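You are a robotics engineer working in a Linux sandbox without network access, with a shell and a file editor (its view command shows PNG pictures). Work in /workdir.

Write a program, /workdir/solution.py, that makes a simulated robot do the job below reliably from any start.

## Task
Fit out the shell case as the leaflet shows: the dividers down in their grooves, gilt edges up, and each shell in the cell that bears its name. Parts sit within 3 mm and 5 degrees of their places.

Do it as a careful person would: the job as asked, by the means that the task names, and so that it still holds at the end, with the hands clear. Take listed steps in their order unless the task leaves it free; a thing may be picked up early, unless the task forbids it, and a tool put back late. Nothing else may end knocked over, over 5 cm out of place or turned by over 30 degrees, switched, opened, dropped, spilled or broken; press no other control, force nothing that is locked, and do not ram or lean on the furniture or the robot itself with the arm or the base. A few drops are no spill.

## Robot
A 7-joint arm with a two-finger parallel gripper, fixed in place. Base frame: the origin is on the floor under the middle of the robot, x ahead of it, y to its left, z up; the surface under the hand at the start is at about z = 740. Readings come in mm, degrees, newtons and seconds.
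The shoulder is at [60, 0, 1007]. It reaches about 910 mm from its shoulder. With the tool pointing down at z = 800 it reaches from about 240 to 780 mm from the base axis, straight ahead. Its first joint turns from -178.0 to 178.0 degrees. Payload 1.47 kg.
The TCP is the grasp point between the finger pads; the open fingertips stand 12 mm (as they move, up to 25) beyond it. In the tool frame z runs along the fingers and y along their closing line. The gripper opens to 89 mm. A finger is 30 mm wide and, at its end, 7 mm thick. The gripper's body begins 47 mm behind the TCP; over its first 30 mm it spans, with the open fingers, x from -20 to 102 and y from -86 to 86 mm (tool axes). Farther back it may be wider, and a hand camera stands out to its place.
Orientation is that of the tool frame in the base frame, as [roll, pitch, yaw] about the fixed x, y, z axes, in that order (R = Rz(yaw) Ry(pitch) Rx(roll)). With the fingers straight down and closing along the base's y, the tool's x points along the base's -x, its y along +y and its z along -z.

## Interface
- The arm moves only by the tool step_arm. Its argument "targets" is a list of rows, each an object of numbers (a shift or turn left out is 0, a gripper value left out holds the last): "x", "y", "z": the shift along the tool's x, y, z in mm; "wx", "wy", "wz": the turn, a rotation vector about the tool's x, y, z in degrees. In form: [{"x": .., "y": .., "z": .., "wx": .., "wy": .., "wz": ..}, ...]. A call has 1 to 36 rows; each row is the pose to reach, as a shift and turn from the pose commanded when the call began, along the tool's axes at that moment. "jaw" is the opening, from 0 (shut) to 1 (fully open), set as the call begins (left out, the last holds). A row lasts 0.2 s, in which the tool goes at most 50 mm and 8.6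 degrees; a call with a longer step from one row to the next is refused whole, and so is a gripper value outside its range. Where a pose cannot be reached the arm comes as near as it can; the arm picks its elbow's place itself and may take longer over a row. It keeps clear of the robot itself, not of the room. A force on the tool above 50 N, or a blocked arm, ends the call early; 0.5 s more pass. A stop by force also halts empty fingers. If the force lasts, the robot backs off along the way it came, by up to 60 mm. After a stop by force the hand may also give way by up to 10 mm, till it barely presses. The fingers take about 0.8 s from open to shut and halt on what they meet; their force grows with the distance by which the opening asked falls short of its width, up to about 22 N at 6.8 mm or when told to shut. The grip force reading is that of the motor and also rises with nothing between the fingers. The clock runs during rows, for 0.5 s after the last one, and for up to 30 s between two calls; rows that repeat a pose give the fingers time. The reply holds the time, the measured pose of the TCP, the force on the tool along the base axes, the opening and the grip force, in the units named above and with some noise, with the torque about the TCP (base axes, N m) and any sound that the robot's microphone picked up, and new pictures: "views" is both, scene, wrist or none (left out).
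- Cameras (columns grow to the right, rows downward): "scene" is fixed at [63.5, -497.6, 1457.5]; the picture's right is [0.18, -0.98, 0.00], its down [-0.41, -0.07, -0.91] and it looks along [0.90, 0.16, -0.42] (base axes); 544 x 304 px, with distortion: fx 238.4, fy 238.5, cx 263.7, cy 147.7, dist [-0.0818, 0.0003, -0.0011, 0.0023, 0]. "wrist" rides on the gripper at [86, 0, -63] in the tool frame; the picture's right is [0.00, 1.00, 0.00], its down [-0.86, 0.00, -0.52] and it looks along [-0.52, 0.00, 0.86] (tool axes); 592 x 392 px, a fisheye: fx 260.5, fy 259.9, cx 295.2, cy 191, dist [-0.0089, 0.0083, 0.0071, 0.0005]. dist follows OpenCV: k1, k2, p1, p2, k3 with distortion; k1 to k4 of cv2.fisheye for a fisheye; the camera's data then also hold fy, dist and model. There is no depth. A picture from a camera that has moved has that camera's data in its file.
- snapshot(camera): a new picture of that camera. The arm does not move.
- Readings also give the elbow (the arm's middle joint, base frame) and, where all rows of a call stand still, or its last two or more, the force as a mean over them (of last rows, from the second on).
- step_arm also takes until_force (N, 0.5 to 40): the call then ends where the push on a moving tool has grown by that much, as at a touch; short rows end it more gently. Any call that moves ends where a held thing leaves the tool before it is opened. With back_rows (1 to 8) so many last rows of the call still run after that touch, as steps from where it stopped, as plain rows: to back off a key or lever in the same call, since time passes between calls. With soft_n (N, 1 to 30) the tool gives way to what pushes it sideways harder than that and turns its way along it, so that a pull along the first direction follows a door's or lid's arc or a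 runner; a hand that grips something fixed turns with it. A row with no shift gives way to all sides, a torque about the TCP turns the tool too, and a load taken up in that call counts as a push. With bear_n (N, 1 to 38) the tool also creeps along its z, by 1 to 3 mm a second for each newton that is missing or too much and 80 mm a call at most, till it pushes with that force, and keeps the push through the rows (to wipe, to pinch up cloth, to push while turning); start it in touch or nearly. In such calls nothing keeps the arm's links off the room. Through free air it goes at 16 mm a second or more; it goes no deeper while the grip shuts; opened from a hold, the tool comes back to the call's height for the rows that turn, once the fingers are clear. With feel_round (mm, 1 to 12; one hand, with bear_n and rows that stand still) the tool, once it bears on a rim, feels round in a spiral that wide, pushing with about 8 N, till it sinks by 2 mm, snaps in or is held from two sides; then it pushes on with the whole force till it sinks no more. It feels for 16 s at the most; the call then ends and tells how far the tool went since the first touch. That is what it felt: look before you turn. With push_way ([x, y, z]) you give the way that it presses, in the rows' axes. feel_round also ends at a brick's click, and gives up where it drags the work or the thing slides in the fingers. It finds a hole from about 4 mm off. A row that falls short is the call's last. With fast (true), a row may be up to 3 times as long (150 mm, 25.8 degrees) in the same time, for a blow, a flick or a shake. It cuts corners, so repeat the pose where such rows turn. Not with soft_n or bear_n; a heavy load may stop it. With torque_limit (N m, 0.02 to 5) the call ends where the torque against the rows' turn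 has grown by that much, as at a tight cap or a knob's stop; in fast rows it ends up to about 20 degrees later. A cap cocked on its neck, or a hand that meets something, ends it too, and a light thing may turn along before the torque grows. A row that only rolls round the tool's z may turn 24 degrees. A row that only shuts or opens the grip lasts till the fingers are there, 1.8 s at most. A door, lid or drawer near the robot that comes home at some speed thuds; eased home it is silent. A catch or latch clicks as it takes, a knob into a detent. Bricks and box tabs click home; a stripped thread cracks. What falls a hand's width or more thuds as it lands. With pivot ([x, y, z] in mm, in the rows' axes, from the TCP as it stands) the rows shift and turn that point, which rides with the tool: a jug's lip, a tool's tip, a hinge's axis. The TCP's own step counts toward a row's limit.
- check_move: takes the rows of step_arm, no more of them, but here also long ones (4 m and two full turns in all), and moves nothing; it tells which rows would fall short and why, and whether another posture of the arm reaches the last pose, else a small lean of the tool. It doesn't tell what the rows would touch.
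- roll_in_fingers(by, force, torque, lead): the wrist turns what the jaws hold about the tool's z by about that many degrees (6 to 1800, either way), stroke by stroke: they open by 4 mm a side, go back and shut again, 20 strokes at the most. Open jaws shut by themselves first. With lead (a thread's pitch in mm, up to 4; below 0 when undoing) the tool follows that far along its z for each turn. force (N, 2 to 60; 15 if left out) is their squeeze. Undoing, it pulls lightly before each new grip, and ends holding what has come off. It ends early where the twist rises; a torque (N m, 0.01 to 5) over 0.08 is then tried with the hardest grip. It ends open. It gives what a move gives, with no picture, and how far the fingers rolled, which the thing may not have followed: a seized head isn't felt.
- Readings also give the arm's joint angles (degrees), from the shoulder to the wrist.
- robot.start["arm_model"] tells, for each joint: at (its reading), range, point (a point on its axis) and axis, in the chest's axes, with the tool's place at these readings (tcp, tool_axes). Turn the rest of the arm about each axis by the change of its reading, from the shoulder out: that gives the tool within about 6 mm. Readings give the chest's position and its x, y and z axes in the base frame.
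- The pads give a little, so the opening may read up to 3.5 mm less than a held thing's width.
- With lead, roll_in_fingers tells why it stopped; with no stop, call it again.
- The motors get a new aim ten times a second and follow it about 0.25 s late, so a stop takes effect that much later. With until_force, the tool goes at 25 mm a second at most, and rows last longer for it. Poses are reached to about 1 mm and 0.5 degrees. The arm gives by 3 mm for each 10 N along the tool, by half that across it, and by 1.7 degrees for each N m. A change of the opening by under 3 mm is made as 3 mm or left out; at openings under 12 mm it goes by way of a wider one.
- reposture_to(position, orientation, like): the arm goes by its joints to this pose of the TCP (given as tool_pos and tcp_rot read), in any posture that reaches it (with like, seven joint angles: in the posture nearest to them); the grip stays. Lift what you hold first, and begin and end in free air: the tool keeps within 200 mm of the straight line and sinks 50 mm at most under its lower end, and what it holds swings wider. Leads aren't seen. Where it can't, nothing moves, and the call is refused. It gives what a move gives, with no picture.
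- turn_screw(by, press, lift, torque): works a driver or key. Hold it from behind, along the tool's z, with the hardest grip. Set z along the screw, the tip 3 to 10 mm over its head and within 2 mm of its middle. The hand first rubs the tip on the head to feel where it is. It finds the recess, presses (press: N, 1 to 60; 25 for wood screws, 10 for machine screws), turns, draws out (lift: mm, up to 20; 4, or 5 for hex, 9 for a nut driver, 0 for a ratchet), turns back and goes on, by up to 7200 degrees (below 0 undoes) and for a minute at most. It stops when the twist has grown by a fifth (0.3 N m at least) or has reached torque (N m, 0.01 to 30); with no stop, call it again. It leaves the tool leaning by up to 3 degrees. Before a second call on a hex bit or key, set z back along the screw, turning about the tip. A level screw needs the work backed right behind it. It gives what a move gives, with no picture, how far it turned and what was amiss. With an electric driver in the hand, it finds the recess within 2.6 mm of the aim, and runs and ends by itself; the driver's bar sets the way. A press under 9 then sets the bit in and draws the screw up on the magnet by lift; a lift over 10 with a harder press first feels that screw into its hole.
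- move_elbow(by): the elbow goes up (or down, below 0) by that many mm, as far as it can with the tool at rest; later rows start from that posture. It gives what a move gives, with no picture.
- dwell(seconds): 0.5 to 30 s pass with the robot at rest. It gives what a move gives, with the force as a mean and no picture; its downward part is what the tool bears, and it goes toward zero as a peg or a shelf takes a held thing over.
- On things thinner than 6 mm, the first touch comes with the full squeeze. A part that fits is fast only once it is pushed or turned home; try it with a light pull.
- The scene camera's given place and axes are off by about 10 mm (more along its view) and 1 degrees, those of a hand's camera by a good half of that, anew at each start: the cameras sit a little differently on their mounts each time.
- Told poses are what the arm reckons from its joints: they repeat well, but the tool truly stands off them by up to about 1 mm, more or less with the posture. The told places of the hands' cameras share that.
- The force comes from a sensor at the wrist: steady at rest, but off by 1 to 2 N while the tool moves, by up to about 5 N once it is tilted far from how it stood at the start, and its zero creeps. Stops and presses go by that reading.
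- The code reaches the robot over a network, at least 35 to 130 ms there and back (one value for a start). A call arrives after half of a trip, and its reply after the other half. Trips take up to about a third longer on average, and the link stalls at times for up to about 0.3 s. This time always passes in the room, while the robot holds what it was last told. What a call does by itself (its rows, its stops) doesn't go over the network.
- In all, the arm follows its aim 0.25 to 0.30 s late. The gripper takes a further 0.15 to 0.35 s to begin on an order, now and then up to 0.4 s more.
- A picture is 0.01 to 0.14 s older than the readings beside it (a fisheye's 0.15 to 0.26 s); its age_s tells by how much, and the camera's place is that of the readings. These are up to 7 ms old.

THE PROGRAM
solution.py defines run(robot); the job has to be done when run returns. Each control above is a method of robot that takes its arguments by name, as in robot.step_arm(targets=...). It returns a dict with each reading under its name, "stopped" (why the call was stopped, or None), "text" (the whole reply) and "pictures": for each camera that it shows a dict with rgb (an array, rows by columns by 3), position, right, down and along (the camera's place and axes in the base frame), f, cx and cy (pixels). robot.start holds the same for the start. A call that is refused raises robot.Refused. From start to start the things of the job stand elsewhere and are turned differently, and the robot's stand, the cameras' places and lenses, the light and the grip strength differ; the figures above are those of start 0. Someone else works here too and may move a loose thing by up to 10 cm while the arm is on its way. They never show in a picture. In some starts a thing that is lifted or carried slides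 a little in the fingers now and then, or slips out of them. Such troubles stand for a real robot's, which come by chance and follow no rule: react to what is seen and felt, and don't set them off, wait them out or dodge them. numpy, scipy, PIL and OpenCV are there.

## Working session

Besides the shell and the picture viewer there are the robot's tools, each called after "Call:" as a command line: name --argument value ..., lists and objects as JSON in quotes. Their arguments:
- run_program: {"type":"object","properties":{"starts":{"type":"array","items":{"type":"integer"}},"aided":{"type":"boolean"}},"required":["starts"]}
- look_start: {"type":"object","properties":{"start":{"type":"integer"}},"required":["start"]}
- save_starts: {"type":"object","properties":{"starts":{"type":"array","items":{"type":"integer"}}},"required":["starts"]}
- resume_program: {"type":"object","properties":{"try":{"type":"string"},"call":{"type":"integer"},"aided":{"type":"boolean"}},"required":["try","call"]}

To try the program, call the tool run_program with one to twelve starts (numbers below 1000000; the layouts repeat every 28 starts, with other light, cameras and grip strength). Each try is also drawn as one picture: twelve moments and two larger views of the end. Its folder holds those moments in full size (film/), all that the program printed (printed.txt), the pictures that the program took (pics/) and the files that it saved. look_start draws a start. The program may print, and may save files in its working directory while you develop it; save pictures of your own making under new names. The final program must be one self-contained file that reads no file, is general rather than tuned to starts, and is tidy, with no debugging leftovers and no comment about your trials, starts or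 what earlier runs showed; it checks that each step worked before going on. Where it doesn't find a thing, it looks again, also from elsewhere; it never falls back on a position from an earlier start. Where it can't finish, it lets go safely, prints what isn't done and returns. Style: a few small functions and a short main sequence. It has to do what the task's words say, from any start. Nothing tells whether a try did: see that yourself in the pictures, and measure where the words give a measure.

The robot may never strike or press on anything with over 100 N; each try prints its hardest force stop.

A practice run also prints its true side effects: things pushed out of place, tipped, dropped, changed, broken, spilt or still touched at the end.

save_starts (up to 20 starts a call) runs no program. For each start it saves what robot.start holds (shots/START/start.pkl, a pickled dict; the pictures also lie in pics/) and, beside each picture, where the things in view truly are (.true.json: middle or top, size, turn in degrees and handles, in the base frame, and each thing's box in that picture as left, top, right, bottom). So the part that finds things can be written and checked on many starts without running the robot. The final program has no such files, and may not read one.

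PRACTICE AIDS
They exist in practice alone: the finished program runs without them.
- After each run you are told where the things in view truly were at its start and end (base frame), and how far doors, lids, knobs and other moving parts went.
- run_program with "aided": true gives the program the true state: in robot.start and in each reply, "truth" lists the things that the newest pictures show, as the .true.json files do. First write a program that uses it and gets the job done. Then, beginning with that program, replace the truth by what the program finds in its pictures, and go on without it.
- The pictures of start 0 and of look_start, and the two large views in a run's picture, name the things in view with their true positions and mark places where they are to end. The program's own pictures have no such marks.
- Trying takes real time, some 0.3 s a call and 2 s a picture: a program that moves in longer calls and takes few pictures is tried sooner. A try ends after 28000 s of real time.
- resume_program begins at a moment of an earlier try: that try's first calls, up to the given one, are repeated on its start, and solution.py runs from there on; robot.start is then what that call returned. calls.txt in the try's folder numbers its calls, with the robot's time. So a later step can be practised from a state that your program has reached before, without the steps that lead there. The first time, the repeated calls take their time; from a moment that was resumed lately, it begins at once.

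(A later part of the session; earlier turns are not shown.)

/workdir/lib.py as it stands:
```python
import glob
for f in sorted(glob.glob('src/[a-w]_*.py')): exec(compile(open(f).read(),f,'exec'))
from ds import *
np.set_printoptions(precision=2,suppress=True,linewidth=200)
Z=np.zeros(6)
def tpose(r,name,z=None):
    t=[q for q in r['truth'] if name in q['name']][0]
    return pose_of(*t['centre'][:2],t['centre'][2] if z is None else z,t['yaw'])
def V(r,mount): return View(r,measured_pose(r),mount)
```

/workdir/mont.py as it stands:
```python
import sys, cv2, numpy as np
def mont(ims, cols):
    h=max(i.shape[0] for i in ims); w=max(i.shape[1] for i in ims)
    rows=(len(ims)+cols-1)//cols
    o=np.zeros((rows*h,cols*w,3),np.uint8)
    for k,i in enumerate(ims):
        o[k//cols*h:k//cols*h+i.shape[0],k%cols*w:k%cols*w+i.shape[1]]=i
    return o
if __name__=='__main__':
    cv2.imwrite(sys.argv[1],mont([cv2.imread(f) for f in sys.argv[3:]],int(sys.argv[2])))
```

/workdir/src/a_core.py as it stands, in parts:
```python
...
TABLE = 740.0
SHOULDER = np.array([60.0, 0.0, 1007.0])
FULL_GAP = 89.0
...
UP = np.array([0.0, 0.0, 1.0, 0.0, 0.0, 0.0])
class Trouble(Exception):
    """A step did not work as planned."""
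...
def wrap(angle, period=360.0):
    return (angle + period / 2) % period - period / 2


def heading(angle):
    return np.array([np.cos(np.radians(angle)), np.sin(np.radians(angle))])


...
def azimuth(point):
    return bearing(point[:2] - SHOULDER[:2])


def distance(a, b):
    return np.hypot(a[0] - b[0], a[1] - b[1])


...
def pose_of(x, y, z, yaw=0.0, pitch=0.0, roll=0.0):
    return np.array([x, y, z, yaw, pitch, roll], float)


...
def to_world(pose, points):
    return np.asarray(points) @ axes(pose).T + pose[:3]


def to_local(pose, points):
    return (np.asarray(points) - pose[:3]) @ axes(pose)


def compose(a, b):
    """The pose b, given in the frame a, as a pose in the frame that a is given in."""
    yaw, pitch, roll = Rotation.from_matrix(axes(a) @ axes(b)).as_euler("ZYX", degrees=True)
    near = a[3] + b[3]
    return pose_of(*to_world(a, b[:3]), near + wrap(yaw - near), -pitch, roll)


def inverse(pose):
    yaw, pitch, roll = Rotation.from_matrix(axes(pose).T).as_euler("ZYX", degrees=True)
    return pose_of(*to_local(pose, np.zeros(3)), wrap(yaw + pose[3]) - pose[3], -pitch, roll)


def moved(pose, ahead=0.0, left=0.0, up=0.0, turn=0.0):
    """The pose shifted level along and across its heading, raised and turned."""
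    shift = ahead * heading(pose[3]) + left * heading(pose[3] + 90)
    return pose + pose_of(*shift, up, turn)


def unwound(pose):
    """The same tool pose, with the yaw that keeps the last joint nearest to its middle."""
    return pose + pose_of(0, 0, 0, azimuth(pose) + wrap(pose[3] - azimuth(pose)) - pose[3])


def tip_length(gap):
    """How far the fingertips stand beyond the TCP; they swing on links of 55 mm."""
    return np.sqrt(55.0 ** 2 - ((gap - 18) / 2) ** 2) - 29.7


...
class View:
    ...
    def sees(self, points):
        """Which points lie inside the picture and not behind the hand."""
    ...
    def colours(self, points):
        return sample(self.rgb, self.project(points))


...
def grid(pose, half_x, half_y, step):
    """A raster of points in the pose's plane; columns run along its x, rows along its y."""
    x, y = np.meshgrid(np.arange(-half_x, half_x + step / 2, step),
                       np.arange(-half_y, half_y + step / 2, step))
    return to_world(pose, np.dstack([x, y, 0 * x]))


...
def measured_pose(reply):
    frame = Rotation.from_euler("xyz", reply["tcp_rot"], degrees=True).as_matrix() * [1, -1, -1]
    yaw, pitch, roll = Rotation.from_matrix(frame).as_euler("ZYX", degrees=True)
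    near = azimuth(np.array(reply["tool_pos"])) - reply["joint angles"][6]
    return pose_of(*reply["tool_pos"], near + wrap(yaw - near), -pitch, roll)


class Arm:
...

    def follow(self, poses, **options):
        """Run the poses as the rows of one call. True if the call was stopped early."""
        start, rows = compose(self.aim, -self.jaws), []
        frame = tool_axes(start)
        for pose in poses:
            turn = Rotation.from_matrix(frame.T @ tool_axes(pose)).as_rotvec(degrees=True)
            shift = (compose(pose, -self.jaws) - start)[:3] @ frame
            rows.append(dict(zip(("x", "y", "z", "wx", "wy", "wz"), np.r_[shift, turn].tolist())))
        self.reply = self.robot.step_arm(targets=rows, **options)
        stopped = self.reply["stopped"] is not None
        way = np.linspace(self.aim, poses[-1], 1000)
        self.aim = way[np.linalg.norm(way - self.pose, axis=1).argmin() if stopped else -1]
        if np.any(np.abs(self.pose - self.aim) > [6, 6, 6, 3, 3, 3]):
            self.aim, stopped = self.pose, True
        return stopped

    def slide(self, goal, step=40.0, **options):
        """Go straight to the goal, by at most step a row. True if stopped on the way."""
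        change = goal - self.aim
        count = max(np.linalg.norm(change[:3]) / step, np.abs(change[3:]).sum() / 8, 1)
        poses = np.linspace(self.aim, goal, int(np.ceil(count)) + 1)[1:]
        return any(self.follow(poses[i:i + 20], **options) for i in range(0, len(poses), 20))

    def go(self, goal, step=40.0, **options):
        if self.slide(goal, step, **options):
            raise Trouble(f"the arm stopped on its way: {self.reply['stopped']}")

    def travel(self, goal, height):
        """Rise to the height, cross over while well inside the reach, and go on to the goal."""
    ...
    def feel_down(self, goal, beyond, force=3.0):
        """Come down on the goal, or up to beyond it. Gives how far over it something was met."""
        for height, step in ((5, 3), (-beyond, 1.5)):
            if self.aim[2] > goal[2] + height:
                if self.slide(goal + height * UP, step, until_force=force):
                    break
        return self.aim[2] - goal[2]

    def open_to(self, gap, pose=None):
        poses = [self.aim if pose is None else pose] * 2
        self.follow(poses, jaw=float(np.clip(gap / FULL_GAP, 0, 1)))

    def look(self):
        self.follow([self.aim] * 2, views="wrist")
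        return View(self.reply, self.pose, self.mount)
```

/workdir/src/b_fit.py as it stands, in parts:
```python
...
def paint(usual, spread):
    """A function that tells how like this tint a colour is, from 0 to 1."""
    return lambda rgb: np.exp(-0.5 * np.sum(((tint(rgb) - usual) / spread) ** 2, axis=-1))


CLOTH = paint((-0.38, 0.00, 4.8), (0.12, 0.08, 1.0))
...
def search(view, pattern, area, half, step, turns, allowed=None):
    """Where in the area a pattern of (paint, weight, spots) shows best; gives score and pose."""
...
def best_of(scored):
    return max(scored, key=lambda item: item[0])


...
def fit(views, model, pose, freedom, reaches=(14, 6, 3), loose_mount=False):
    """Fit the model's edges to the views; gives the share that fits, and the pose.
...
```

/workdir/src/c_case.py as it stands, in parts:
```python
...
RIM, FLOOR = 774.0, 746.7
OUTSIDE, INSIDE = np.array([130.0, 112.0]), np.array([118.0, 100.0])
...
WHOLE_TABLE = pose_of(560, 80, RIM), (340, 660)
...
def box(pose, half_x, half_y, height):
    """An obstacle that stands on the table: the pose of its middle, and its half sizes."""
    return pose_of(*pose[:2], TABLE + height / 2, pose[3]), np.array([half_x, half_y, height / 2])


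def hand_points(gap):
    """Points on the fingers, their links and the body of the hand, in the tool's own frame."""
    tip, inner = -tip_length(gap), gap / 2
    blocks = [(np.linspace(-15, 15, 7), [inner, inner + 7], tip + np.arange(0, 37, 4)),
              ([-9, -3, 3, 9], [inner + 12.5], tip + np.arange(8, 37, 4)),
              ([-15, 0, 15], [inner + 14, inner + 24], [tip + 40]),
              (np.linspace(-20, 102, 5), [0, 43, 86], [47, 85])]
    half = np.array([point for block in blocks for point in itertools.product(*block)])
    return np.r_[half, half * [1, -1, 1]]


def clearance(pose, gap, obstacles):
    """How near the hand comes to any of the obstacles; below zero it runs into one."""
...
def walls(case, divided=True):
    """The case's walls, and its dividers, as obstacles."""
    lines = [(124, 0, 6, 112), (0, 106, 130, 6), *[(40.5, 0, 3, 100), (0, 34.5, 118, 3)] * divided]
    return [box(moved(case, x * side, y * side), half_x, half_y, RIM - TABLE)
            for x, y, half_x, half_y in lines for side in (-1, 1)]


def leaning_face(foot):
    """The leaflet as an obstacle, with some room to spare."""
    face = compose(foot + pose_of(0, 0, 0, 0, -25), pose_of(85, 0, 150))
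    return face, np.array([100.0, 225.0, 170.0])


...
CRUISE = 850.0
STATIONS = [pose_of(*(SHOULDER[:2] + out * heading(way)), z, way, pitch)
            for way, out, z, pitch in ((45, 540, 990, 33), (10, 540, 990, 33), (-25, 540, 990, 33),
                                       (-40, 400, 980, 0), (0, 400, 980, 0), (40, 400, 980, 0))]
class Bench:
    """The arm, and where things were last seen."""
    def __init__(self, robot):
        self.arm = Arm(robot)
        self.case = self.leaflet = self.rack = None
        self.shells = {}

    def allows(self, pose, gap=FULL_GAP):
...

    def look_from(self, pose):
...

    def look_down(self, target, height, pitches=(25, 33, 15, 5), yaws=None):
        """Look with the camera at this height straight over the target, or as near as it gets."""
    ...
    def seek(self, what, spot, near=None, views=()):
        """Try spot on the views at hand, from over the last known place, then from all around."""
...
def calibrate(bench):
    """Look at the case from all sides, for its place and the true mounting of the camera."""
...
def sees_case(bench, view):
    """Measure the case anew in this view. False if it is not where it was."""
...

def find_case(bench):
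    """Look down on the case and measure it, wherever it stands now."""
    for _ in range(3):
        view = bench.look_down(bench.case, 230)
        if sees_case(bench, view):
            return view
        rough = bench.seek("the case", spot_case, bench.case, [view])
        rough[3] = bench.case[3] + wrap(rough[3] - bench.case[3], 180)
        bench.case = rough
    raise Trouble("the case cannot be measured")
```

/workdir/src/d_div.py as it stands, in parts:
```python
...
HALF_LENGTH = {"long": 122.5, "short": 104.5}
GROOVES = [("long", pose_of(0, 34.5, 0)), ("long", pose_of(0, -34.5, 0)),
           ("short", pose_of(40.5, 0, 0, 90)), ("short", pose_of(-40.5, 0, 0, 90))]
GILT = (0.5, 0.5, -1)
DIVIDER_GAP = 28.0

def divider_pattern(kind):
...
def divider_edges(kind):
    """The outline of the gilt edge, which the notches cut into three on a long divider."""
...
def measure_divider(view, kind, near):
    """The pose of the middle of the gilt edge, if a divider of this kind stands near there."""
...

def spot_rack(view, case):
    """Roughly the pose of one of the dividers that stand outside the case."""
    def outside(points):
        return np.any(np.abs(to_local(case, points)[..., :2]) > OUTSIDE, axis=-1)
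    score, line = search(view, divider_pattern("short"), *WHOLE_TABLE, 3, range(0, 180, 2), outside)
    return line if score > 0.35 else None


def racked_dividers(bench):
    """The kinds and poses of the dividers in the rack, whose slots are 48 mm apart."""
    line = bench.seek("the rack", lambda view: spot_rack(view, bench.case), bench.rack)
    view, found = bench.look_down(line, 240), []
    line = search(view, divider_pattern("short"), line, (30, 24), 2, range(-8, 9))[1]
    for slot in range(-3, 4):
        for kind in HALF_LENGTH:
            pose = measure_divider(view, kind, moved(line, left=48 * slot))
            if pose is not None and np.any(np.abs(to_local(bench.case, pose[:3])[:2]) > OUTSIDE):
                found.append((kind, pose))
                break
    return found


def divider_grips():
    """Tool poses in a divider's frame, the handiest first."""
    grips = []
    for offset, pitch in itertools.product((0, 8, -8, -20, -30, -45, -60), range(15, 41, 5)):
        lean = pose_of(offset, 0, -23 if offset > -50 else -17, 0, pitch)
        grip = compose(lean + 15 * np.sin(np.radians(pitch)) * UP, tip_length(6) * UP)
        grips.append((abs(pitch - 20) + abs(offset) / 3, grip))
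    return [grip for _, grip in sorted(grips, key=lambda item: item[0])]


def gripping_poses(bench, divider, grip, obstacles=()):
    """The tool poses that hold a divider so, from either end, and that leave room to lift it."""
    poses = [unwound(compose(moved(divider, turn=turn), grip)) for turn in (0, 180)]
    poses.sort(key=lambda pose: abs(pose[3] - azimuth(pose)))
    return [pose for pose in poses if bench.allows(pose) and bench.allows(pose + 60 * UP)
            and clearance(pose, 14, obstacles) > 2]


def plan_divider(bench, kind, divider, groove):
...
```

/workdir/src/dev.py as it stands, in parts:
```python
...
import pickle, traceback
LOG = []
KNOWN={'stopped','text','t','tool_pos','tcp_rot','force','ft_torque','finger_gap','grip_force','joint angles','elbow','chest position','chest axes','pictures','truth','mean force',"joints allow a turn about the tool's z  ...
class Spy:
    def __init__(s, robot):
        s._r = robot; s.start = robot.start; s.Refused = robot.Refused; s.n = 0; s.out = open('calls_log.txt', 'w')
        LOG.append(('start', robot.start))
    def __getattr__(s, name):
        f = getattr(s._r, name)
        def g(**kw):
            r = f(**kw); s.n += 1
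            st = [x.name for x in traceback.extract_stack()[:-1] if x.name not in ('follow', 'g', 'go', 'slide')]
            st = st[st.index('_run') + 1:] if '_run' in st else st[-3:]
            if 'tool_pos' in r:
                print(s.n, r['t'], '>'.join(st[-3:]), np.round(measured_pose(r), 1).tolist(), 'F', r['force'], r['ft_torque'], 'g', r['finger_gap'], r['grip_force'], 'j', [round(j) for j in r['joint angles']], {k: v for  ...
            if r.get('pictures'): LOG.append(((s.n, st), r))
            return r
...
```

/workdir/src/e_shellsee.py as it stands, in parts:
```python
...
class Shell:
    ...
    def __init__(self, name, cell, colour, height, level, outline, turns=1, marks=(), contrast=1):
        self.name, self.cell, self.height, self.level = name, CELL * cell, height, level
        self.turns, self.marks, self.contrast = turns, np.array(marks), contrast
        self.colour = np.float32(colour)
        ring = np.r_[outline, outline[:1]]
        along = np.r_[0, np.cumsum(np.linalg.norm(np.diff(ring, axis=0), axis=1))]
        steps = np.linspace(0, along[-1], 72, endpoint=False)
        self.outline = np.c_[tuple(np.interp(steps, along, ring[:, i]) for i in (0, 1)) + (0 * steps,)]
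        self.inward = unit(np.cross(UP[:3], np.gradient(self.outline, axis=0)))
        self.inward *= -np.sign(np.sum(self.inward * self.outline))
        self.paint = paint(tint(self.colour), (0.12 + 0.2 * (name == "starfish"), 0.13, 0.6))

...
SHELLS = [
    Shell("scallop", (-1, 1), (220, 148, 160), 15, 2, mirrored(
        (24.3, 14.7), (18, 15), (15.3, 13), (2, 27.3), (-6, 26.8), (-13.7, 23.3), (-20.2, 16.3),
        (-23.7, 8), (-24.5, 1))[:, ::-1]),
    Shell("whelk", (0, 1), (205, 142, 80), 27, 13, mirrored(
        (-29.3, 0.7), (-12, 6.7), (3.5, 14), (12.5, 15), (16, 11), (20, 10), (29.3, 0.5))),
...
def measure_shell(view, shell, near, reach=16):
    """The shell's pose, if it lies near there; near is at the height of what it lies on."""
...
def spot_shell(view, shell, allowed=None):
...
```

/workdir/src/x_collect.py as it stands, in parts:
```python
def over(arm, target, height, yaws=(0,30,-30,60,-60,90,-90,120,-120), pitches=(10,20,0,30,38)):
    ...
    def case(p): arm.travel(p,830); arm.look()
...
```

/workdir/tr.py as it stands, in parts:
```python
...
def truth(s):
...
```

```bash
cd /workdir && python3 - <<'EOF'
s=open('src/a_core.py').read()
s=s.replace('''def unwound(pose):''','''def turned_about(pose, pivot, angle):
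    return compose(pose_of(*pivot[:2], 0, angle), pose - pose_of(*pivot[:2], 0))


def aligned(pose, yaw):
    """The pose, or the same turned end for end, whichever heads nearer to the yaw."""
    return moved(pose, turn=yaw + wrap(pose[3] - yaw, 180) - pose[3])


def unwound(pose):''')
open('src/a_core.py','w').write(s)

s=open('src/c_case.py').read()
s=s.replace('''        self.case = self.leaflet = self.rack = None
        self.shells = {}
''','''        self.case = self.leaflet = self.rack = self.taken_at = None
        self.rack_turn = 0
        self.shells = {}
''')
s=s.replace('''        rough = bench.seek("the case", spot_case, bench.case, [view])
        rough[3] = bench.case[3] + wrap(rough[3] - bench.case[3], 180)
        bench.case = rough
''','''        bench.case = aligned(bench.seek("the case", spot_case, bench.case, [view]), bench.case[3])
''')
s+='''

def in_case(case, points, margin=0):
    return np.all(np.abs(to_local(case, points)[..., :2]) < OUTSIDE + margin, axis=-1)


def close_on(bench, gap, what):
    """Close the fingers to this gap, and check that they hold something."""
    bench.taken_at = bench.arm.aim
    bench.arm.open_to(gap)
    if not bench.arm.holding:
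        raise Trouble(f"the fingers did not get {what}")


def withdraw(arm):
    arm.slide(np.r_[arm.aim[:2], max(arm.aim[2], RIM + 40), arm.aim[3:]], 12)


def let_go(bench):
    """Set down whatever is held where it was taken from, and lift the hand clear."""
    arm = bench.arm
    try:
        if arm.holding:
            if distance(arm.aim, bench.taken_at) > 3:
                arm.travel(bench.taken_at + 50 * UP, CRUISE)
            arm.feel_down(bench.taken_at, 2)
    except Trouble:
        arm.feel_down(np.r_[arm.aim[:2], TABLE, arm.aim[3:]], 0)
    if arm.holding:
        arm.open_to(arm.gap + 5)
    withdraw(arm)
'''
open('src/c_case.py','w').write(s)

s=open('src/d_div.py').read()
i=s.index("def spot_rack")
s=s[:i]+'''def spot_rack(view, case):
    """Roughly the pose of one of the dividers that stand outside the case."""
    score, line = search(view, divider_pattern("short"), *WHOLE_TABLE, 3, range(0, 180, 2),
                         lambda points: ~in_case(case, points))
    return line if score > 0.35 else None


def racked_dividers(bench, count):
    """The kinds and poses of the dividers in the rack, from the nearest to the farthest."""
    found = []
    for height in (240, 290, 200):
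        line = bench.seek("the rack", lambda view: spot_rack(view, bench.case), bench.rack)
        view, found = bench.look_down(line, height), []
        line = search(view, divider_pattern("short"), line, (30, 24), 2, range(-8, 9))[1]
        for slot in range(-3, 4):
            for kind in HALF_LENGTH:
                pose = measure_divider(view, kind, moved(line, left=SLOT_PITCH * slot))
                if pose is not None and not in_case(bench.case, pose[:3]):
                    found.append((kind, pose))
                    break
        if len(found) >= count:
            break
    if found:
        bench.rack = np.mean([pose for _, pose in found], axis=0)
    return sorted(found, key=lambda item: distance(item[1], SHOULDER))


def divider_grips():
    """Tool poses in a divider's frame, the handiest first."""
    grips = []
    for offset, pitch in itertools.product((0, 8, -8, -20, -30, -45, -60), range(15, 41, 5)):
        lean = pose_of(offset, 0, -23 if offset > -50 else -17, 0, pitch)
        grip = compose(lean + 15 * np.sin(np.radians(pitch)) * UP, tip_length(6) * UP)
        grips.append((abs(pitch - 26) + abs(offset) / 3, grip))
    return [grip for _, grip in sorted(grips, key=lambda item: item[0])]


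def gripping_pose(bench, divider, grip, obstacles=()):
    """A tool pose that holds the divider so, from either end, with room to lift it; or None."""
    poses = [unwound(compose(moved(divider, turn=turn), grip)) for turn in (0, 180)]
    for pose in sorted(poses, key=lambda pose: abs(pose[3] - azimuth(pose))):
        if bench.allows(pose) and bench.allows(pose + 60 * UP) and clearance(pose, 14, obstacles) > 2:
            return pose
    return None


def seating_pose(bench, kind, groove, grip):
    around = walls(bench.case, False) + walls(bench.case)[6:] * (kind == "short")
    return gripping_pose(bench, compose(bench.case, groove), grip, around)


def plan_divider(bench, kind, divider, groove):
    """A grip that suits both where the divider stands and its groove; or None."""
    return next((grip for grip in divider_grips() if gripping_pose(bench, divider, grip) is not None
                 and seating_pose(bench, kind, groove, grip) is not None), None)


def grip_divider(bench, kind, divider, grip, pose):
    """Measure the divider once more from just over the tool pose, and take hold of it."""
    arm = bench.arm
    arm.open_to(50)
    divider = measure_divider(bench.look_from(pose + 60 * UP), kind, divider)
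    if divider is None:
        raise Trouble(f"the {kind} divider is no longer where it was")
    pose = compose(aligned(divider, pose[3]), grip)
    arm.open_to(DIVIDER_GAP)
    arm.go(pose + 30 * UP)
    arm.go(pose, 3, until_force=5)
    close_on(bench, 0, f"the {kind} divider")


def turn_rack(bench, handle, angles):
    """Turn the rack on the spot, by the first of the angles that suits, holding a short divider."""
    side = np.sign(to_local(handle, bench.rack_middle[:3])[1])
    middle = moved(handle, left=1.5 * SLOT_PITCH * side)
    for angle, grip in itertools.product(angles, divider_grips()):
        start = gripping_pose(bench, handle, grip)
        turns = np.linspace(0, angle, 20)
        if start is not None and all(bench.allows(turned_about(start, middle, t)) for t in turns):
            grip_divider(bench, "short", handle, grip, start)
            stopped = bench.arm.follow([turned_about(bench.arm.aim, middle, t) for t in turns[1:]],
                                       until_force=12)
            bench.rack_turn += bench.arm.aim[3] - bench.taken_at[3]
            bench.arm.open_to(DIVIDER_GAP)
            withdraw(bench.arm)
            if not stopped:
                return
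            break
    raise Trouble("the rack cannot be turned")


def fetch_divider(bench, kind, groove, left):
    """Take the farthest divider of this kind out of the rack, which holds so many; gives the grip.

    A rack that is partly out of reach is turned, and turned back before the last one is taken.
    """
    for _ in range(4):
        racked = racked_dividers(bench, left)
        divider = next((pose for name, pose in racked[::-1] if name == kind), None)
        if divider is None:
            raise Trouble(f"there is no {kind} divider in the rack")
        if len(racked) == len(GROOVES):
            bench.rack_middle = bench.rack
        grip = plan_divider(bench, kind, divider, groove)
        if len(racked) == 1 and abs(bench.rack_turn) > 8:
            turn_rack(bench, divider, [-bench.rack_turn])
        elif grip is None:
            turn_rack(bench, racked[0][1], [
                angle for angle in sorted(range(-90, 91, 10), key=abs)[1:] if all(
                    plan_divider(bench, name, turned_about(pose, bench.rack_middle, angle * share),
                                 groove) is not None
                    for name, pose in racked for share in (0.8, 1))])
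        else:
            grip_divider(bench, kind, divider, grip, gripping_pose(bench, divider, grip))
            return grip
    raise Trouble(f"the {kind} divider is out of reach")


def aim_divider(bench, kind, groove, grip):
    """Bring the held divider just over its groove; gives the tool pose that seats it."""
    arm, held = bench.arm, inverse(grip)
    for _ in range(3):
        pose = seating_pose(bench, kind, groove, grip)
        if pose is None:
            break
        arm.travel(pose + 45 * UP, RIM + 55)
        view = arm.look()
        if not sees_case(bench, view):
            find_case(bench)
            continue
        divider = fit([view], divider_edges(kind), compose(view.tool, held), [4, 2, 0, 1, 0, 0],
                      (10, 5, 3))[1]
        held = compose(inverse(view.tool), divider)
        dbg('held', compose(grip, held), arm.gap)
        arm.centre_jaws(held[1])
        held[1] = 0
        pose = compose(aligned(compose(bench.case, groove), pose[3]), inverse(held))
        arm.go(pose + 33 * UP, 10)
        return pose
    raise Trouble(f"the {kind} divider cannot be brought over its groove")


def lower_divider(arm, seat):
    """Lower the divider into its groove, trying a little to each side where it catches."""
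    for shift in ((0, 0), (0, 0), (0, 0.8), (0, -0.8), (1.2, 0), (-1.2, 0), (1.2, 0.8), (-1.2, -0.8),
                  (1.2, -0.8), (-1.2, 0.8), (0, 1.6), (0, -1.6), (2.5, 0), (-2.5, 0)):
        pose = moved(seat, *shift)
        arm.slide(pose + (min(arm.aim[2] - seat[2], 33)) * UP)
        height = arm.feel_down(pose, 1.5, 5)
        dbg('  lower', shift, round(height, 1), arm.reply['force'], arm.reply['ft_torque'])
        if not arm.holding:
            break
        if height < 5:
            return
        arm.slide(arm.aim + 2 * UP)
    raise Trouble("the divider does not go into its groove")


def press_divider(bench, seat):
    """Press on the gilt edge with shut fingers; gives how far it stands over the rim."""
    arm = bench.arm
    corner = to_world(seat, [-15, 0, -tip_length(0)])
    touch = seat + (RIM - corner[2]) * UP
    arm.go(touch + 15 * UP, 12)
    arm.open_to(0)
    height = arm.feel_down(touch, 4, 8)
    withdraw(arm)
    return height


def fit_divider(bench, index):
    kind, groove = GROOVES[index]
    arm = bench.arm
    grip = fetch_divider(bench, kind, groove, len(GROOVES) - index)
    arm.go(arm.aim + 15 * UP, 5)
    arm.go(arm.aim + 35 * UP, 15)
    seat = aim_divider(bench, kind, groove, grip)
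    lower_divider(arm, seat)
    arm.open_to(14)
    height = press_divider(bench, seat)
    arm.open_to(FULL_GAP)
    view = find_case(bench)
    pose = measure_divider(view, kind, compose(bench.case, groove))
    dbg('seated', round(height, 1), None if pose is None else compose(inverse(compose(bench.case, groove)), pose))
    if pose is None or abs(height) > 2:
        raise Trouble(f"the {kind} divider is not down in its groove")
'''
s=s.replace("DIVIDER_GAP = 28.0","DIVIDER_GAP, SLOT_PITCH = 28.0, 48.0")
open('src/d_div.py','w').write(s)

s=open('src/a_core.py').read()
s=s.replace('''    def follow(self, poses, **options):''','''    def centre_jaws(self, left):
        """Take note that the middle of the jaws lies this far to the left of where it was thought."""
        shift = pose_of(0, left, 0)
        self.jaws, self.aim = self.jaws + shift, compose(self.aim, shift)

    def follow(self, poses, **options):''')
open('src/a_core.py','w').write(s)
EOF
cat > src/f_shellmove.py <<'EOF'


# ---------------------------------------------------------------- moving the shells

LAY = -4.0
PLAY = 4.0


def shell_place(case, shell, lay=LAY):
    """Where the leaflet shows the shell: in the middle of its cell, a little below the name."""
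    middle = (shell.outline.min(axis=0) + shell.outline.max(axis=0)) / 2
    return compose(case, pose_of(shell.cell[0] - middle[0], shell.cell[1] + lay, FLOOR - RIM))


class Grip:
    """A hold on a shell: the tool's pose in the shell's frame, with the tips on the ground.

    A slender shell that is taken askew turns square to the fingers as they close.
    """

    def __init__(self, shell, turn, pitch):
        square = pose_of(0, 0, 0, 180 * round(turn / 180) if shell.slender else turn)
        spots = to_local(square, shell.outline)
        right, left = spots[spots[:, 1].argmin()], spots[spots[:, 1].argmax()]
        spread, (ahead, aside, _) = abs(left[0] - right[0]), (left + right) / 2
        behind = min(shell.level / np.tan(np.radians(2 * pitch + 0.01)), 15)
        slack = max(min(behind - 8 - spread / 2, abs(ahead)), 0)
        middle = moved(square, ahead - slack * np.sign(ahead), aside, turn=turn - square[3])
        spots = to_local(middle, shell.outline)
        self.skew, self.width = abs(turn - square[3]), left[1] - right[1]
        self.span = 2 * np.abs(spots[np.abs(spots[:, 0]) < 22, 1]).max()
        self.sound = self.skew <= 54 and spread <= 2 * behind + 3
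        self.pose = compose(moved(middle, -behind) + pose_of(0, 0, 0, 0, pitch),
                            pose_of(15, 0, tip_length(self.width)))

    def on(self, pose):
        return unwound(compose(pose, self.pose))


def first_clear(start, end, gap, obstacles, margin=0.5):
    """The first pose on the way from start to end at which the hand is clear; or None."""
    poses = np.linspace(start, end, int(2 * np.linalg.norm((end - start)[:3])) + 2)
    return next((pose for pose in poses if clearance(pose, gap, obstacles) > margin), None)


def surroundings(bench, shell):
    """Everything that the hand has to keep off while it handles this shell."""
    others = [box(pose, *np.abs(other.outline[:, :2]).max(axis=0) + 1, other.height)
              for other, pose in bench.shells.items()
              if other is not shell and not in_case(bench.case, pose[:3])]
    return walls(bench.case) + others + [box(bench.rack_middle, 90, 100, 15)]


def opening(bench, shell, pose, grip):
    """How wide the fingers can be as they come down for this grip; None if they cannot come."""
    tool, obstacles = grip.on(pose), surroundings(bench, shell)
    if all(bench.allows(tool + up * UP, grip.span + 10) for up in (0, 50)):
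        for room in (10, 7, 4):
            if all(clearance(tool + up * UP, grip.span + room, obstacles) > room / 5 - 0.7
                   for up in (0, 15, 30)):
                return grip.span + room
    return None


def entry(bench, shell, grip):
    """The lowest tool pose in the shell's cell at which the fingers can let go; or None."""
    tool = grip.on(shell_place(bench.case, shell, -1 if shell.slender else -2.5))
    tool = first_clear(tool, tool + (23 if shell.wide else 0) * UP, grip.width + PLAY,
                       walls(bench.case), 0.3)
    if tool is not None and all(bench.allows(tool + up * UP, grip.width) for up in (0, 40)):
        return tool
    return None


def direct_grip(bench, shell, pose):
    """A grip that takes the shell from this pose straight to its place; or None."""
    turns = (0, 180) if shell.slender else (90, 270)
    for pitch in (0, 10, 20):
        grips = [Grip(shell, turn, pitch) for turn in turns]
        grips = [grip for grip in grips if grip.sound and opening(bench, shell, pose, grip)
                 and entry(bench, shell, grip) is not None]
        if grips:
            return min(grips, key=lambda grip: abs(wrap(grip.on(pose)[3] - azimuth(pose))))
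    return None


def spare_grips(bench, shell, pose):
    """All grips that can take the shell from this pose, the surest first."""
    grips = [(pitch, Grip(shell, turn, pitch))
             for turn in range(0, 360, 18) for pitch in range(0, 51, 10)]
    grips.sort(key=lambda item: item[0] + 1.5 * item[1].skew)
    return (grip for _, grip in grips if grip.sound and opening(bench, shell, pose, grip))


def take_shell(bench, shell, pose, grip):
    """Feel for the ground on both sides of the shell, grip it and lift it over the case's rim."""
    arm, tool, gap = bench.arm, grip.on(pose), opening(bench, shell, pose, grip)
    shorter = (tip_length(grip.width) - tip_length(gap)) * np.cos(np.radians(tool[4]))
    arm.open_to(gap)
    arm.travel(tool + 35 * UP, RIM + 40)
    ground = arm.feel_down(tool - shorter * UP, 3)
    if ground > 2:
        raise Trouble(f"the fingers came down on something by the {shell.name}")
    arm.go(tool + (ground + shell.hover) * UP)
    close_on(bench, grip.width - 9, f"the {shell.name}")
    dbg('  took', shell.name, 'turn', grip.pose[3], 'pitch', round(grip.pose[4]), 'w', round(grip.width, 1), 'open', round(gap, 1), 'gap', arm.gap, 'ground', round(ground, 1), arm.reply['force'])
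    arm.go(tool + 48 * UP, 10)
    if not arm.holding:
        raise Trouble(f"the {shell.name} slipped out")


def lay_in_cell(bench, shell, grip):
    """Lay the held shell in its place, or let it go as low over it as the fingers fit."""
    arm = bench.arm
    for _ in range(3):
        tool = entry(bench, shell, grip)
        if tool is None:
            break
        arm.travel(grip.on(shell_place(bench.case, shell)) + 42 * UP, 0)
        before = bench.case
        if not sees_case(bench, arm.look()):
            find_case(bench)
            continue
        tool, place = entry(bench, shell, grip), grip.on(shell_place(bench.case, shell))
        if tool is None:
            break
        bench.shells[shell] = shell_place(bench.case, shell)
        arm.go(np.r_[tool[:2], place[2] + 36, tool[3:]])
        height = arm.feel_down(tool, 0 if shell.wide else 3)
        dbg('  laid', 'case', (bench.case - before)[[0, 1, 3]], 'drop', round(tool[2] - place[2], 1), 'met', round(height, 1), arm.reply['force'], arm.gap)
        if height > 5:
            raise Trouble(f"the {shell.name} does not go into its cell")
        tool = tool + height * UP
        place = np.r_[place[:2], tool[2:]]
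        if not shell.wide:
            holding, leaving = (first_clear(place, tool, arm.gap + play, walls(bench.case), 0.2)
                                for play in (0, PLAY))
            arm.go(tool if holding is None else holding)
            tool = tool if leaving is None else leaving
        arm.open_to(arm.gap + PLAY, tool)
        return withdraw(arm)
    raise Trouble(f"the cell of the {shell.name} is out of reach")


def free_spots(bench, shell, view):
    """Bare places on the table, well within reach, the nearest to the shell first."""
    spots = [pose_of(*(SHOULDER[:2] + out * heading(way)), TABLE)
             for out in range(360, 601, 40) for way in range(-40, 41, 5)]
    taken = [pose for other, pose in bench.shells.items() if other is not shell]
    for spot in sorted(spots, key=lambda spot: distance(spot, bench.shells[shell])):
        around = grid(spot, 45, 45, 5)
        if (all(distance(spot, pose) > 80 for pose in taken) and not in_case(bench.case, spot[:3], 70)
                and np.mean(CLOTH(view.colours(around)) * view.sees(around) > 0.3) > 0.97):
            yield spot


def restage(bench, shell, pose):
    """Lay the shell on a bare place, turned so that it can be taken straight to its cell."""
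    arm, yaw = bench.arm, bench.case[3]
    view = bench.look_down(pose_of(*(SHOULDER[:2] + 480 * heading(azimuth(pose))), 0), 280)
    spots = list(itertools.islice(free_spots(bench, shell, view), 5))
    for grip in spare_grips(bench, shell, pose):
        for spot, turn in itertools.product(spots, sorted(range(-180, 180, 30), key=abs)):
            goal = moved(spot, turn=pose[3] + turn)
            square = moved(goal, turn=wrap(grip.pose[3], 180) * shell.slender)
            if opening(bench, shell, goal, grip) and all(
                    direct_grip(bench, shell, moved(square, turn=t)) for t in (-25, 0, 25)):
                take_shell(bench, shell, pose, grip)
                arm.travel(grip.on(goal) + 48 * UP, 0)
                bench.shells[shell] = goal
                arm.feel_down(grip.on(goal), 3)
                arm.open_to(arm.gap + 8)
                return withdraw(arm)
    raise Trouble(f"there is no way to take hold of the {shell.name}")


def nudge_shell(bench, shell, pose):
    """Lay the fingertips lightly on the shell's back, and draw it to its place."""
    arm, gap = bench.arm, 16
    for pitch, turn in itertools.product((0, 5, 10, 15), (90, 270, 0, 180)):
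        touch = compose(pose_of(0, 0, shell.height - 2, turn, pitch), tip_length(gap) * UP)
        start = unwound(compose(pose, touch))
        end = compose(shell_place(bench.case, shell, -3.5), touch)
        end[3] = start[3] + np.clip(1.25 * wrap(end[3] - start[3]), -30, 30)
        if all(bench.allows(p, gap) and clearance(p, gap, walls(bench.case)) > 1 for p in (start, end)):
            arm.open_to(gap)
            arm.travel(start + 25 * UP, RIM + 40)
            down = (arm.feel_down(start, 6, 2.5) - 1.2) * UP
            arm.go(start + down)
            f = arm.reply['force']
            for pose in np.linspace(start, end, 2)[1:]:
                arm.follow(np.linspace(start, end, 9)[1:] + down)
            dbg('  nudge', round(down[2], 1), f, arm.reply['force'])
            return withdraw(arm)
    raise Trouble(f"the {shell.name} cannot be reached in its cell")


def survey(bench, shells):
    """Look over the table from all stations, and note where each of the shells shows best."""
    views = [bench.look_from(pose) for pose in STATIONS]
    for shell in shells:
        spot = best_of(spot_shell(view, shell, lambda points: ~in_case(bench.case, points))
                       for view in views)[1]
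        bench.shells[shell] = pose_of(*spot[:2], TABLE)


def locate_shell(bench, shell):
    """Measure the shell where it was last seen; if it is not there, look for it all over."""
    bench.arm.open_to(FULL_GAP)
    for attempt in range(3):
        near = bench.shells[shell]
        view = bench.look_down(near, 170)
        if in_case(bench.case, near[:3], 60) and not sees_case(bench, view):
            dbg('  case unseen')
            before, _ = bench.case, find_case(bench)
            if in_case(before, near[:3]):
                near = compose(bench.case, compose(inverse(before), near))
            view = bench.look_down(near, 170)
        score, share, pose = measure_shell(view, shell, near)
        dbg(' see', shell.name, round(score, 2), round(share, 2), pose[:4])
        if score > 0.2 and share > 0.6:
            bench.shells[shell] = pose
            return pose
        survey(bench, [shell])
    raise Trouble(f"the {shell.name} is not to be seen")


def place_shell(bench, shell):
    """Move the shell until it is seen in its place. True if it was there already."""
    for moves in range(7):
        pose = locate_shell(bench, shell)
        off = compose(inverse(shell_place(bench.case, shell)), pose)
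        inside = in_case(bench.case, pose[:3])
        if inside: dbg('OFF', shell.name, off[:2], round(wrap(off[3]), 1))
        if np.hypot(*off[:2]) < 2 + 0.1 * moves and abs(wrap(off[3])) < 2.7 + 0.3 * moves:
            return moves == 0
        grip = direct_grip(bench, shell, pose)
        if grip:
            take_shell(bench, shell, pose, grip)
            lay_in_cell(bench, shell, grip)
        elif np.hypot(*off[:2]) < 25:
            nudge_shell(bench, shell, pose)
        else:
            dbg(' restage', shell.name)
            restage(bench, shell, pose)
    raise Trouble(f"the {shell.name} does not stay in its place")
EOF
cat > src/x_main.py <<'EOF'


# ---------------------------------------------------------------- the job

def attempt(bench, step, *arguments, tries=3):
    """Run a step, anew after any trouble. Gives its result; raises the last trouble."""
    for left in reversed(range(tries)):
        try:
            return step(bench, *arguments)
        except Trouble as trouble:
            dbg('TROUBLE', trouble)
            let_go(bench)
            if not left:
                raise


def get_bearings(bench):
    views = [bench.look_from(pose) for pose in STATIONS[:2]][::-1]
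    bench.leaflet = bench.seek("the leaflet", spot_leaflet, views=views)
    bench.case = bench.seek("the case", spot_case, views=views)
    calibrate(bench)


def run(robot):
    bench = Bench(robot)
    attempt(bench, get_bearings)
    for index in range(len(GROOVES)):
        attempt(bench, fit_divider, index)
    survey(bench, SHELLS)
    for shell in SHELLS:
        try:
            attempt(bench, place_shell, shell, tries=2)
        except Trouble as trouble:
            print("Not done:", trouble)
    bench.arm.open_to(FULL_GAP)
    find_case(bench)
EOF
python3 - <<'EOF'
s=open('/workdir/src/e_shellsee.py').read()
s=s.replace('''        self.paint = paint(''','''        length, width = np.ptp(self.outline[:, :2], axis=0)
        self.slender, self.wide = length > 1.3 * width, width > 48
        self.hover = min(level - 3.5, 2.5) if level > 3 else -0.8
        self.paint = paint(''')
open('/workdir/src/e_shellsee.py','w').write(s)
s=open('/workdir/src/dev.py').read()
s=s.replace("LOG = []","LOG = []\nnp.set_printoptions(precision=1, suppress=True, linewidth=200)\nDBG = open('dbg.txt', 'w')\nSPY = []\ndef dbg(*a): print(SPY[0].n, *a, file=DBG, flush=True)")
s=s.replace("LOG.append(('start', robot.start))","LOG.append(('start', robot.start)); SPY[:] = [s]")
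s=s.replace("def g(**kw):\n","def g(**kw):\n            import sys\n            fr = sys._getframe(1).f_locals\n")
s=s.replace("'F', r['force']","'e', (np.round(compose(measured_pose(r), fr['self'].jaws) - fr['poses'][-1], 1)[:4].tolist() if 'poses' in fr else ''), 'F', r['force']")
s=s.replace("if r.get('pictures'): LOG.append(((s.n, st), r))","if r.get('pictures'): LOG.append(((s.n, st), dict(r, mount=fr['self'].mount.copy(), jaws=fr['self'].jaws.copy())))")
s=s.replace("if x.name not in ('follow', 'g', 'go', 'slide')","if x.name not in ('follow', 'g', 'go', 'slide', '<genexpr>')")
open('/workdir/src/dev.py','w').write(s)
EOF
echo 'def dbg(*a): print(*a)' >> lib.py
cat > t.py <<'EOF'
from lib import *
from tr import truth
import time
print([(s.name,s.slender,s.wide,np.ptp(s.outline[:,:2],axis=0).round(1)) for s in SHELLS])
class B(Bench):
    def __init__(s): s.shells={}; s.rack_turn=0
def mk(s):
    T=truth(s); b=B(); g=lambda n:[t for t in T if n in t['name']]
    c=[t for t in T if t['name']=='shell case'][0]; b.case=pose_of(*c['centre'][:2],RIM,c['yaw'])
    lx={7:955,13:948,15:955,27:955,22:955}.get(s,890)
    b.leaflet=pose_of(lx-90,c['centre'][1],TABLE,0)
    b.D=sorted([(t['name'].split()[0],pose_of(*t['centre'][:2],RIM,t['yaw'])) for t in T if t['name'].endswith('divider')],key=lambda i:distance(i[1],SHOULDER))
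    b.rack_middle=np.mean([p for k,p in b.D],axis=0)
    for sh in SHELLS:
        t=g(sh.name)[0]; b.shells[sh]=pose_of(*t['centre'][:2],TABLE,t['yaw'])
    return b
if __name__=='__main__':
  for s in range(28):
    t0=time.time(); b=mk(s); o=[]
    for (k,p),(kk,gr) in zip(b.D[::-1],GROOVES):
        g=plan_divider(b,k,p,gr); o.append(None if g is None else (round(g[0]),round(g[4])))
    if None in o:
        o.append([a for a in sorted(range(-90,91,10),key=abs)[1:] if all(plan_divider(b,n,turned_about(p,b.rack_middle,a*sh),GROOVES[0][1]) is not None for n,p in b.D for sh in (.8,1))])
    q=[]
    for sh in SHELLS:
        p=b.shells[sh]; g=direct_grip(b,sh,p)
        if g: q.append(f'{sh.name[:4]}:{round(g.pose[4])}' if g.pose[4]>1 else '.')
        else:
            g=next(spare_grips(b,sh,p),None)
            q.append(f'{sh.name[:4]}[r{round(distance(p,SHOULDER))} '+('NONE]' if g is None else f'p{round(g.pose[4])} s{g.skew:.0f}]')+('' if any(entry(b,sh,Grip(sh,t,pp)) is not None for t in (0,90,180,270) for pp in (0,10,20)) else 'NOENTRY'))
    print(s,o,' '.join(q),round(time.time()-t0,1))
EOF
python3 t.py
```

```text
[('scallop', np.False_, np.True_, array([54.3, 48.8])), ('whelk', np.True_, np.False_, array([58.5, 29.9])), ('cockle', np.False_, np.False_, array([43.8, 47.8])), ('cowrie', np.True_, np.False_, array([47.5, 30.5])), ('starfish', np.False_, np.True_, array([49.3, 51.1])), ('moon snail', np.False_, np.False_, array([39.8, 39.8])), ('turret', np.True_, np.False_, array([62.8, 20.5])), ('urchin', np.False_, np.False_, array([41.8, 41.8])), ('olive', np.True_, np.False_, array([51.5, 22. ]))]
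0 [(-11, 25), (-11, 25), (-12, 30), None, [-10, 10, -20, 20, 30, 40, 50, 60, 70, -80, 80, -90, 90]] scal[r791 p30 s0] . cock[r683 p0 s0] . . . . . . 1.6
1 [(-6, 15), (-11, 25), (-11, 25), (-11, 25)] . . . . star[r698 p40 s0] . . . . 0.3
2 [(-6, 15), (-6, 15), (-11, 25), (-11, 25)] . . . . . . turr:10 . . 0.2
3 [(-11, 25), (-11, 25), None, None, [-10, 10, -20, 20, 30, 40, 50, 60, 70, 80, 90]] . . . . . . turr:10 . . 1.3
4 [None, None, None, (-11, 25), [40, 50, 60, -70, 70, -80, 80, -90, 90]] scal:10 . . . . . . . . 1.3
5 [(-11, 25), (-11, 25), (-11, 25), (-11, 25)] . . . . . . . . . 0.2
6 [(-11, 25), (-11, 25), (-6, 15), (-11, 25)] scal[r686 p0 s0] . . . star[r745 NONE] . . . . 0.5
7 [(-11, 25), (-9, 20), (-6, 15), (-6, 15)] scal[r833 p40 s0] . cock[r758 p20 s0] . star[r652 p0 s0] moon[r799 p30 s0] . . oliv:20 0.6
8 [(-16, 40), (-11, 25), (-11, 25), (-11, 25)] . whel:20 . . . . . . . 0.2
9 [(-14, 35), (-11, 25), (-11, 25), (-11, 25)] scal[r734 p20 s0] . . . . . . . . 0.3
10 [(-11, 25), (-11, 25), (-6, 15), (-11, 25)] . . . . star[r682 p0 s0] . . . . 0.3
11 [(-11, 25), (-11, 25), None, (-6, 15), [-10, 10, -20, 20, -30, 30, -40, 40, -50, 50, -60, 60, -70, 70, -80, 80, -90, 90]] . whel[r728 p40 s0] cock[r665 p0 s0] . . . turr:10 . . 1.4
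12 [(-11, 25), (-11, 25), None, (-11, 25), [-10, 10, -20, 20, -30, 30, -40, 40, -50, 50, -60, 60, -70, 70, -80, 80, -90, 90]] . . cock[r697 p0 s0] . . . . . . 1.4
13 [(-3, 25), (-11, 25), (-11, 25), (-11, 25)] . whel[r742 p20 s18] . . . . . . . 0.2
14 [(-11, 25), (-9, 20), None, (-1, 20), [-10, 10, -20, 20, -30, 30, -40, 40, -50, 50, -60, 60, -70, 70, -80, 80, -90, 90]] . . . . star[r773 p40 s0] moon[r612 p0 s0] . . . 1.4
15 [(-9, 20), (-9, 20), None, None, [-10, 10, -20, 20, -30, 30, -40, 40, -50, 50, -60, 60, -70, 70, -80, 80, -90, 90]] . . . cowr:20 . moon[r799 p30 s0] turr:10 . oliv:20 1.3
16 [(-11, 25), (-11, 25), (-6, 15), (-9, 20)] . whel[r753 NONE] . cowr[r760 p30 s54] . . turr:20 . . 0.4
17 [(-11, 25), (-11, 25), None, (-6, 15), [-10, 10, -20, 20, -30, 30, -40, 40, -50, 50, -60, 60, -70, 70, -80, 80, 90]] . whel[r710 p0 s36] . . star[r683 p0 s0] . . . . 1.3
18 [(-61, 40), (-11, 25), (-9, 20), (-11, 25)] . whel:10 . . . . . urch:20 . 0.2
19 [(-11, 25), (-11, 25), (-6, 15), (-9, 20)] . . . . . moon[r730 p30 s0] . . . 0.3
20 [None, None, (-11, 25), (-11, 25), [20, 30, 40, 50, 60, -70, 70, -80, 80, -90, 90]] . . . . . . . urch[r708 p0 s0] oliv:10 1.2
21 [(-20, 30), (-11, 25), (-11, 25), (-11, 25)] . . . . . . . . . 0.2
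22 [None, None, (-11, 25), (-11, 25), []] . whel[r749 p20 s0] . . star[r757 p10 s0] . . . . 1.6
23 [(-34, 35), (-11, 25), (-6, 15), (-6, 15)] . . . . star[r719 NONE] . . . . 0.4
24 [(-3, 25), (-6, 15), (-11, 25), (-11, 25)] . . . . . . . . oliv[r359 p0 s0] 0.2
25 [(-11, 25), (-11, 25), None, (-9, 20), [-10, 10, 20, 30, 40, 50, 60, 70, -80, 80, -90, 90]] . whel[r701 p0 s54] . cowr[r777 NONE] . . turr[r800 NONE] . . 1.4
26 [(-11, 25), (-11, 25), (-11, 25), (-6, 15)] . . cock:20 . . . . urch[r747 p30 s0] . 0.3
27 [(-11, 25), (-11, 25), (-6, 15), (-6, 15)] . . . . . . . . oliv:10 0.2
```

```bash
cd /workdir && ls runs/011_start1/film runs/010_start2/film && python3 - <<'EOF'
import cv2,glob,numpy as np
fs=sorted(glob.glob('runs/011_start1/film/*'))
print([(f,cv2.imread(f).shape) for f in fs][:3])
ims=[cv2.imread(f) for f in fs]
ims=[i for i in ims if i.shape==ims[1].shape]
from mont import mont
cv2.imwrite('view/a.png',mont([ims[i] for i in (0,3,7,9)],2))
EOF
```

```text
runs/010_start2/film:
00_0s.png
01_45s.png
02_81s.png
03_106s.png
04_150s.png
05_210s.png
06_288s.png
07_398s.png
08_545s.png
09_638s.png
10_748s.png
11_847s.png

runs/011_start1/film:
00_0s.png
01_28s.png
02_64s.png
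03_86s.png
04_111s.png
05_138s.png
06_195s.png
07_242s.png
08_300s.png
09_370s.png
10_509s.png
11_591s.png
[('runs/011_start1/film/00_0s.png', (400, 640, 3)), ('runs/011_start1/film/01_28s.png', (400, 640, 3)), ('runs/011_start1/film/02_64s.png', (400, 640, 3))]
```

View /workdir/view/a.png

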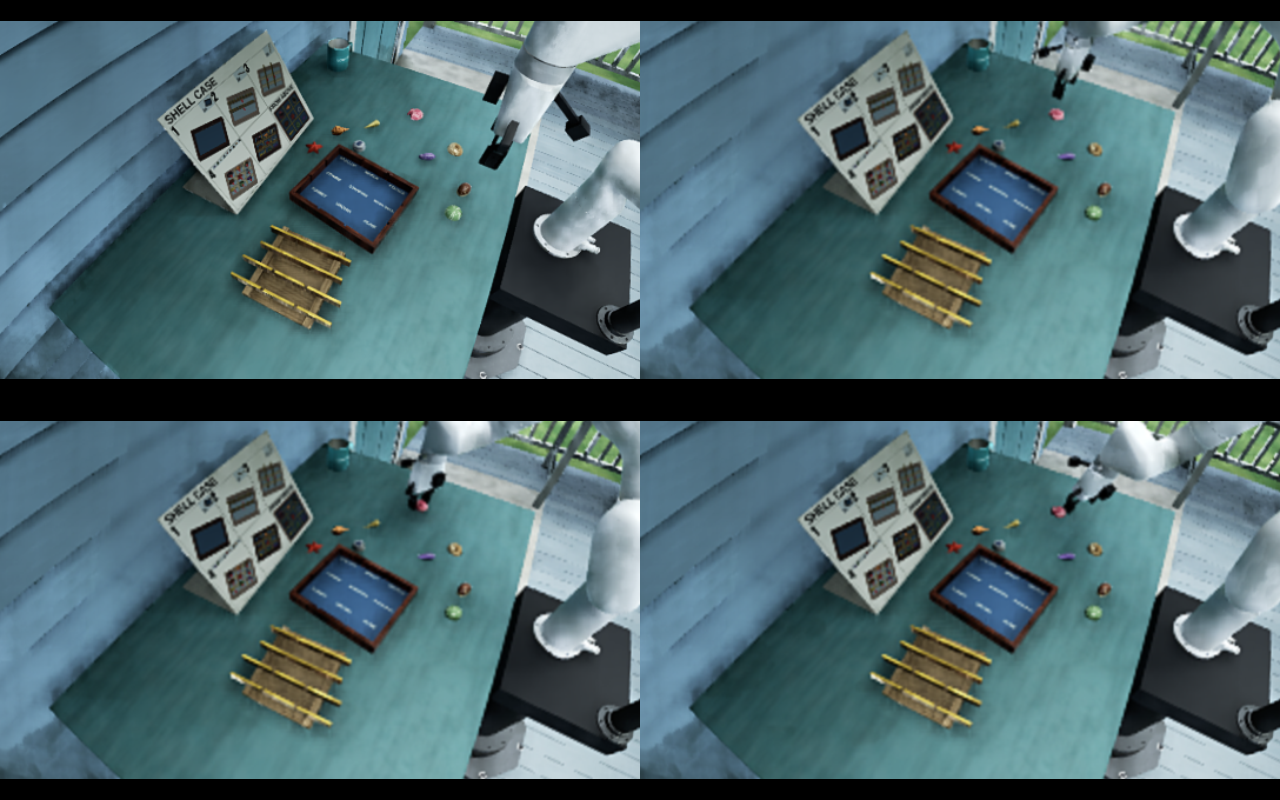

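```bash
cd /workdir && python3 - <<'EOF'
s=open('src/c_case.py').read()
s=s.replace('''              (np.linspace(-20, 102, 5), [0, 43, 86], [47, 85])]''','''              ([-20, 0, 20], [0, inner + 20, inner + 42], [47, 85]),
              ([-40, 40], [0, 40], [80, 160, 240]), ([70, 104], [0, 22], [45, 85]),
              ([-85], [0, 25], [110, 190])]''')
s=s.replace("Points on the fingers, their links and the body of the hand, in the tool's own frame.","Points on the fingers, their links, the hand's body and its camera, in the tool's frame.")
s=s.replace("pose_of(85, 0, 150))\n    return face, np.array([100.0, 225.0, 170.0])","pose_of(90, 0, 150))\n    return face, np.array([100.0, 222.0, 170.0])")
open('src/c_case.py','w').write(s)
s=open('t.py').read()
s=s.replace('''    lx={7:955,13:948,15:955,27:955,22:955}.get(s,890)
    b.leaflet=pose_of(lx-90,c['centre'][1],TABLE,0)
''','''    l=g('leaflet')[0]; b.leaflet=moved(pose_of(*l['centre'][:2],TABLE,l['yaw']+90),-90)
''')
open('t.py','w').write(s)
EOF
cp t.py plan_test.py; python3 t.py
```

```text
[('scallop', np.False_, np.True_, array([54.3, 48.8])), ('whelk', np.True_, np.False_, array([58.5, 29.9])), ('cockle', np.False_, np.False_, array([43.8, 47.8])), ('cowrie', np.True_, np.False_, array([47.5, 30.5])), ('starfish', np.False_, np.True_, array([49.3, 51.1])), ('moon snail', np.False_, np.False_, array([39.8, 39.8])), ('turret', np.True_, np.False_, array([62.8, 20.5])), ('urchin', np.False_, np.False_, array([41.8, 41.8])), ('olive', np.True_, np.False_, array([51.5, 22. ]))]Traceback (most recent call last):
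  File "/workdir/t.py", line 18, in <module>
    t0=time.time(); b=mk(s); o=[]
                      ~~^^^
  File "/workdir/t.py", line 10, in mk
    l=g('leaflet')[0]; b.leaflet=moved(pose_of(*l['centre'][:2],TABLE,l['yaw']+90),-90)
      ~~~~~~~~~~~~^^^
IndexError: list index out of range
```

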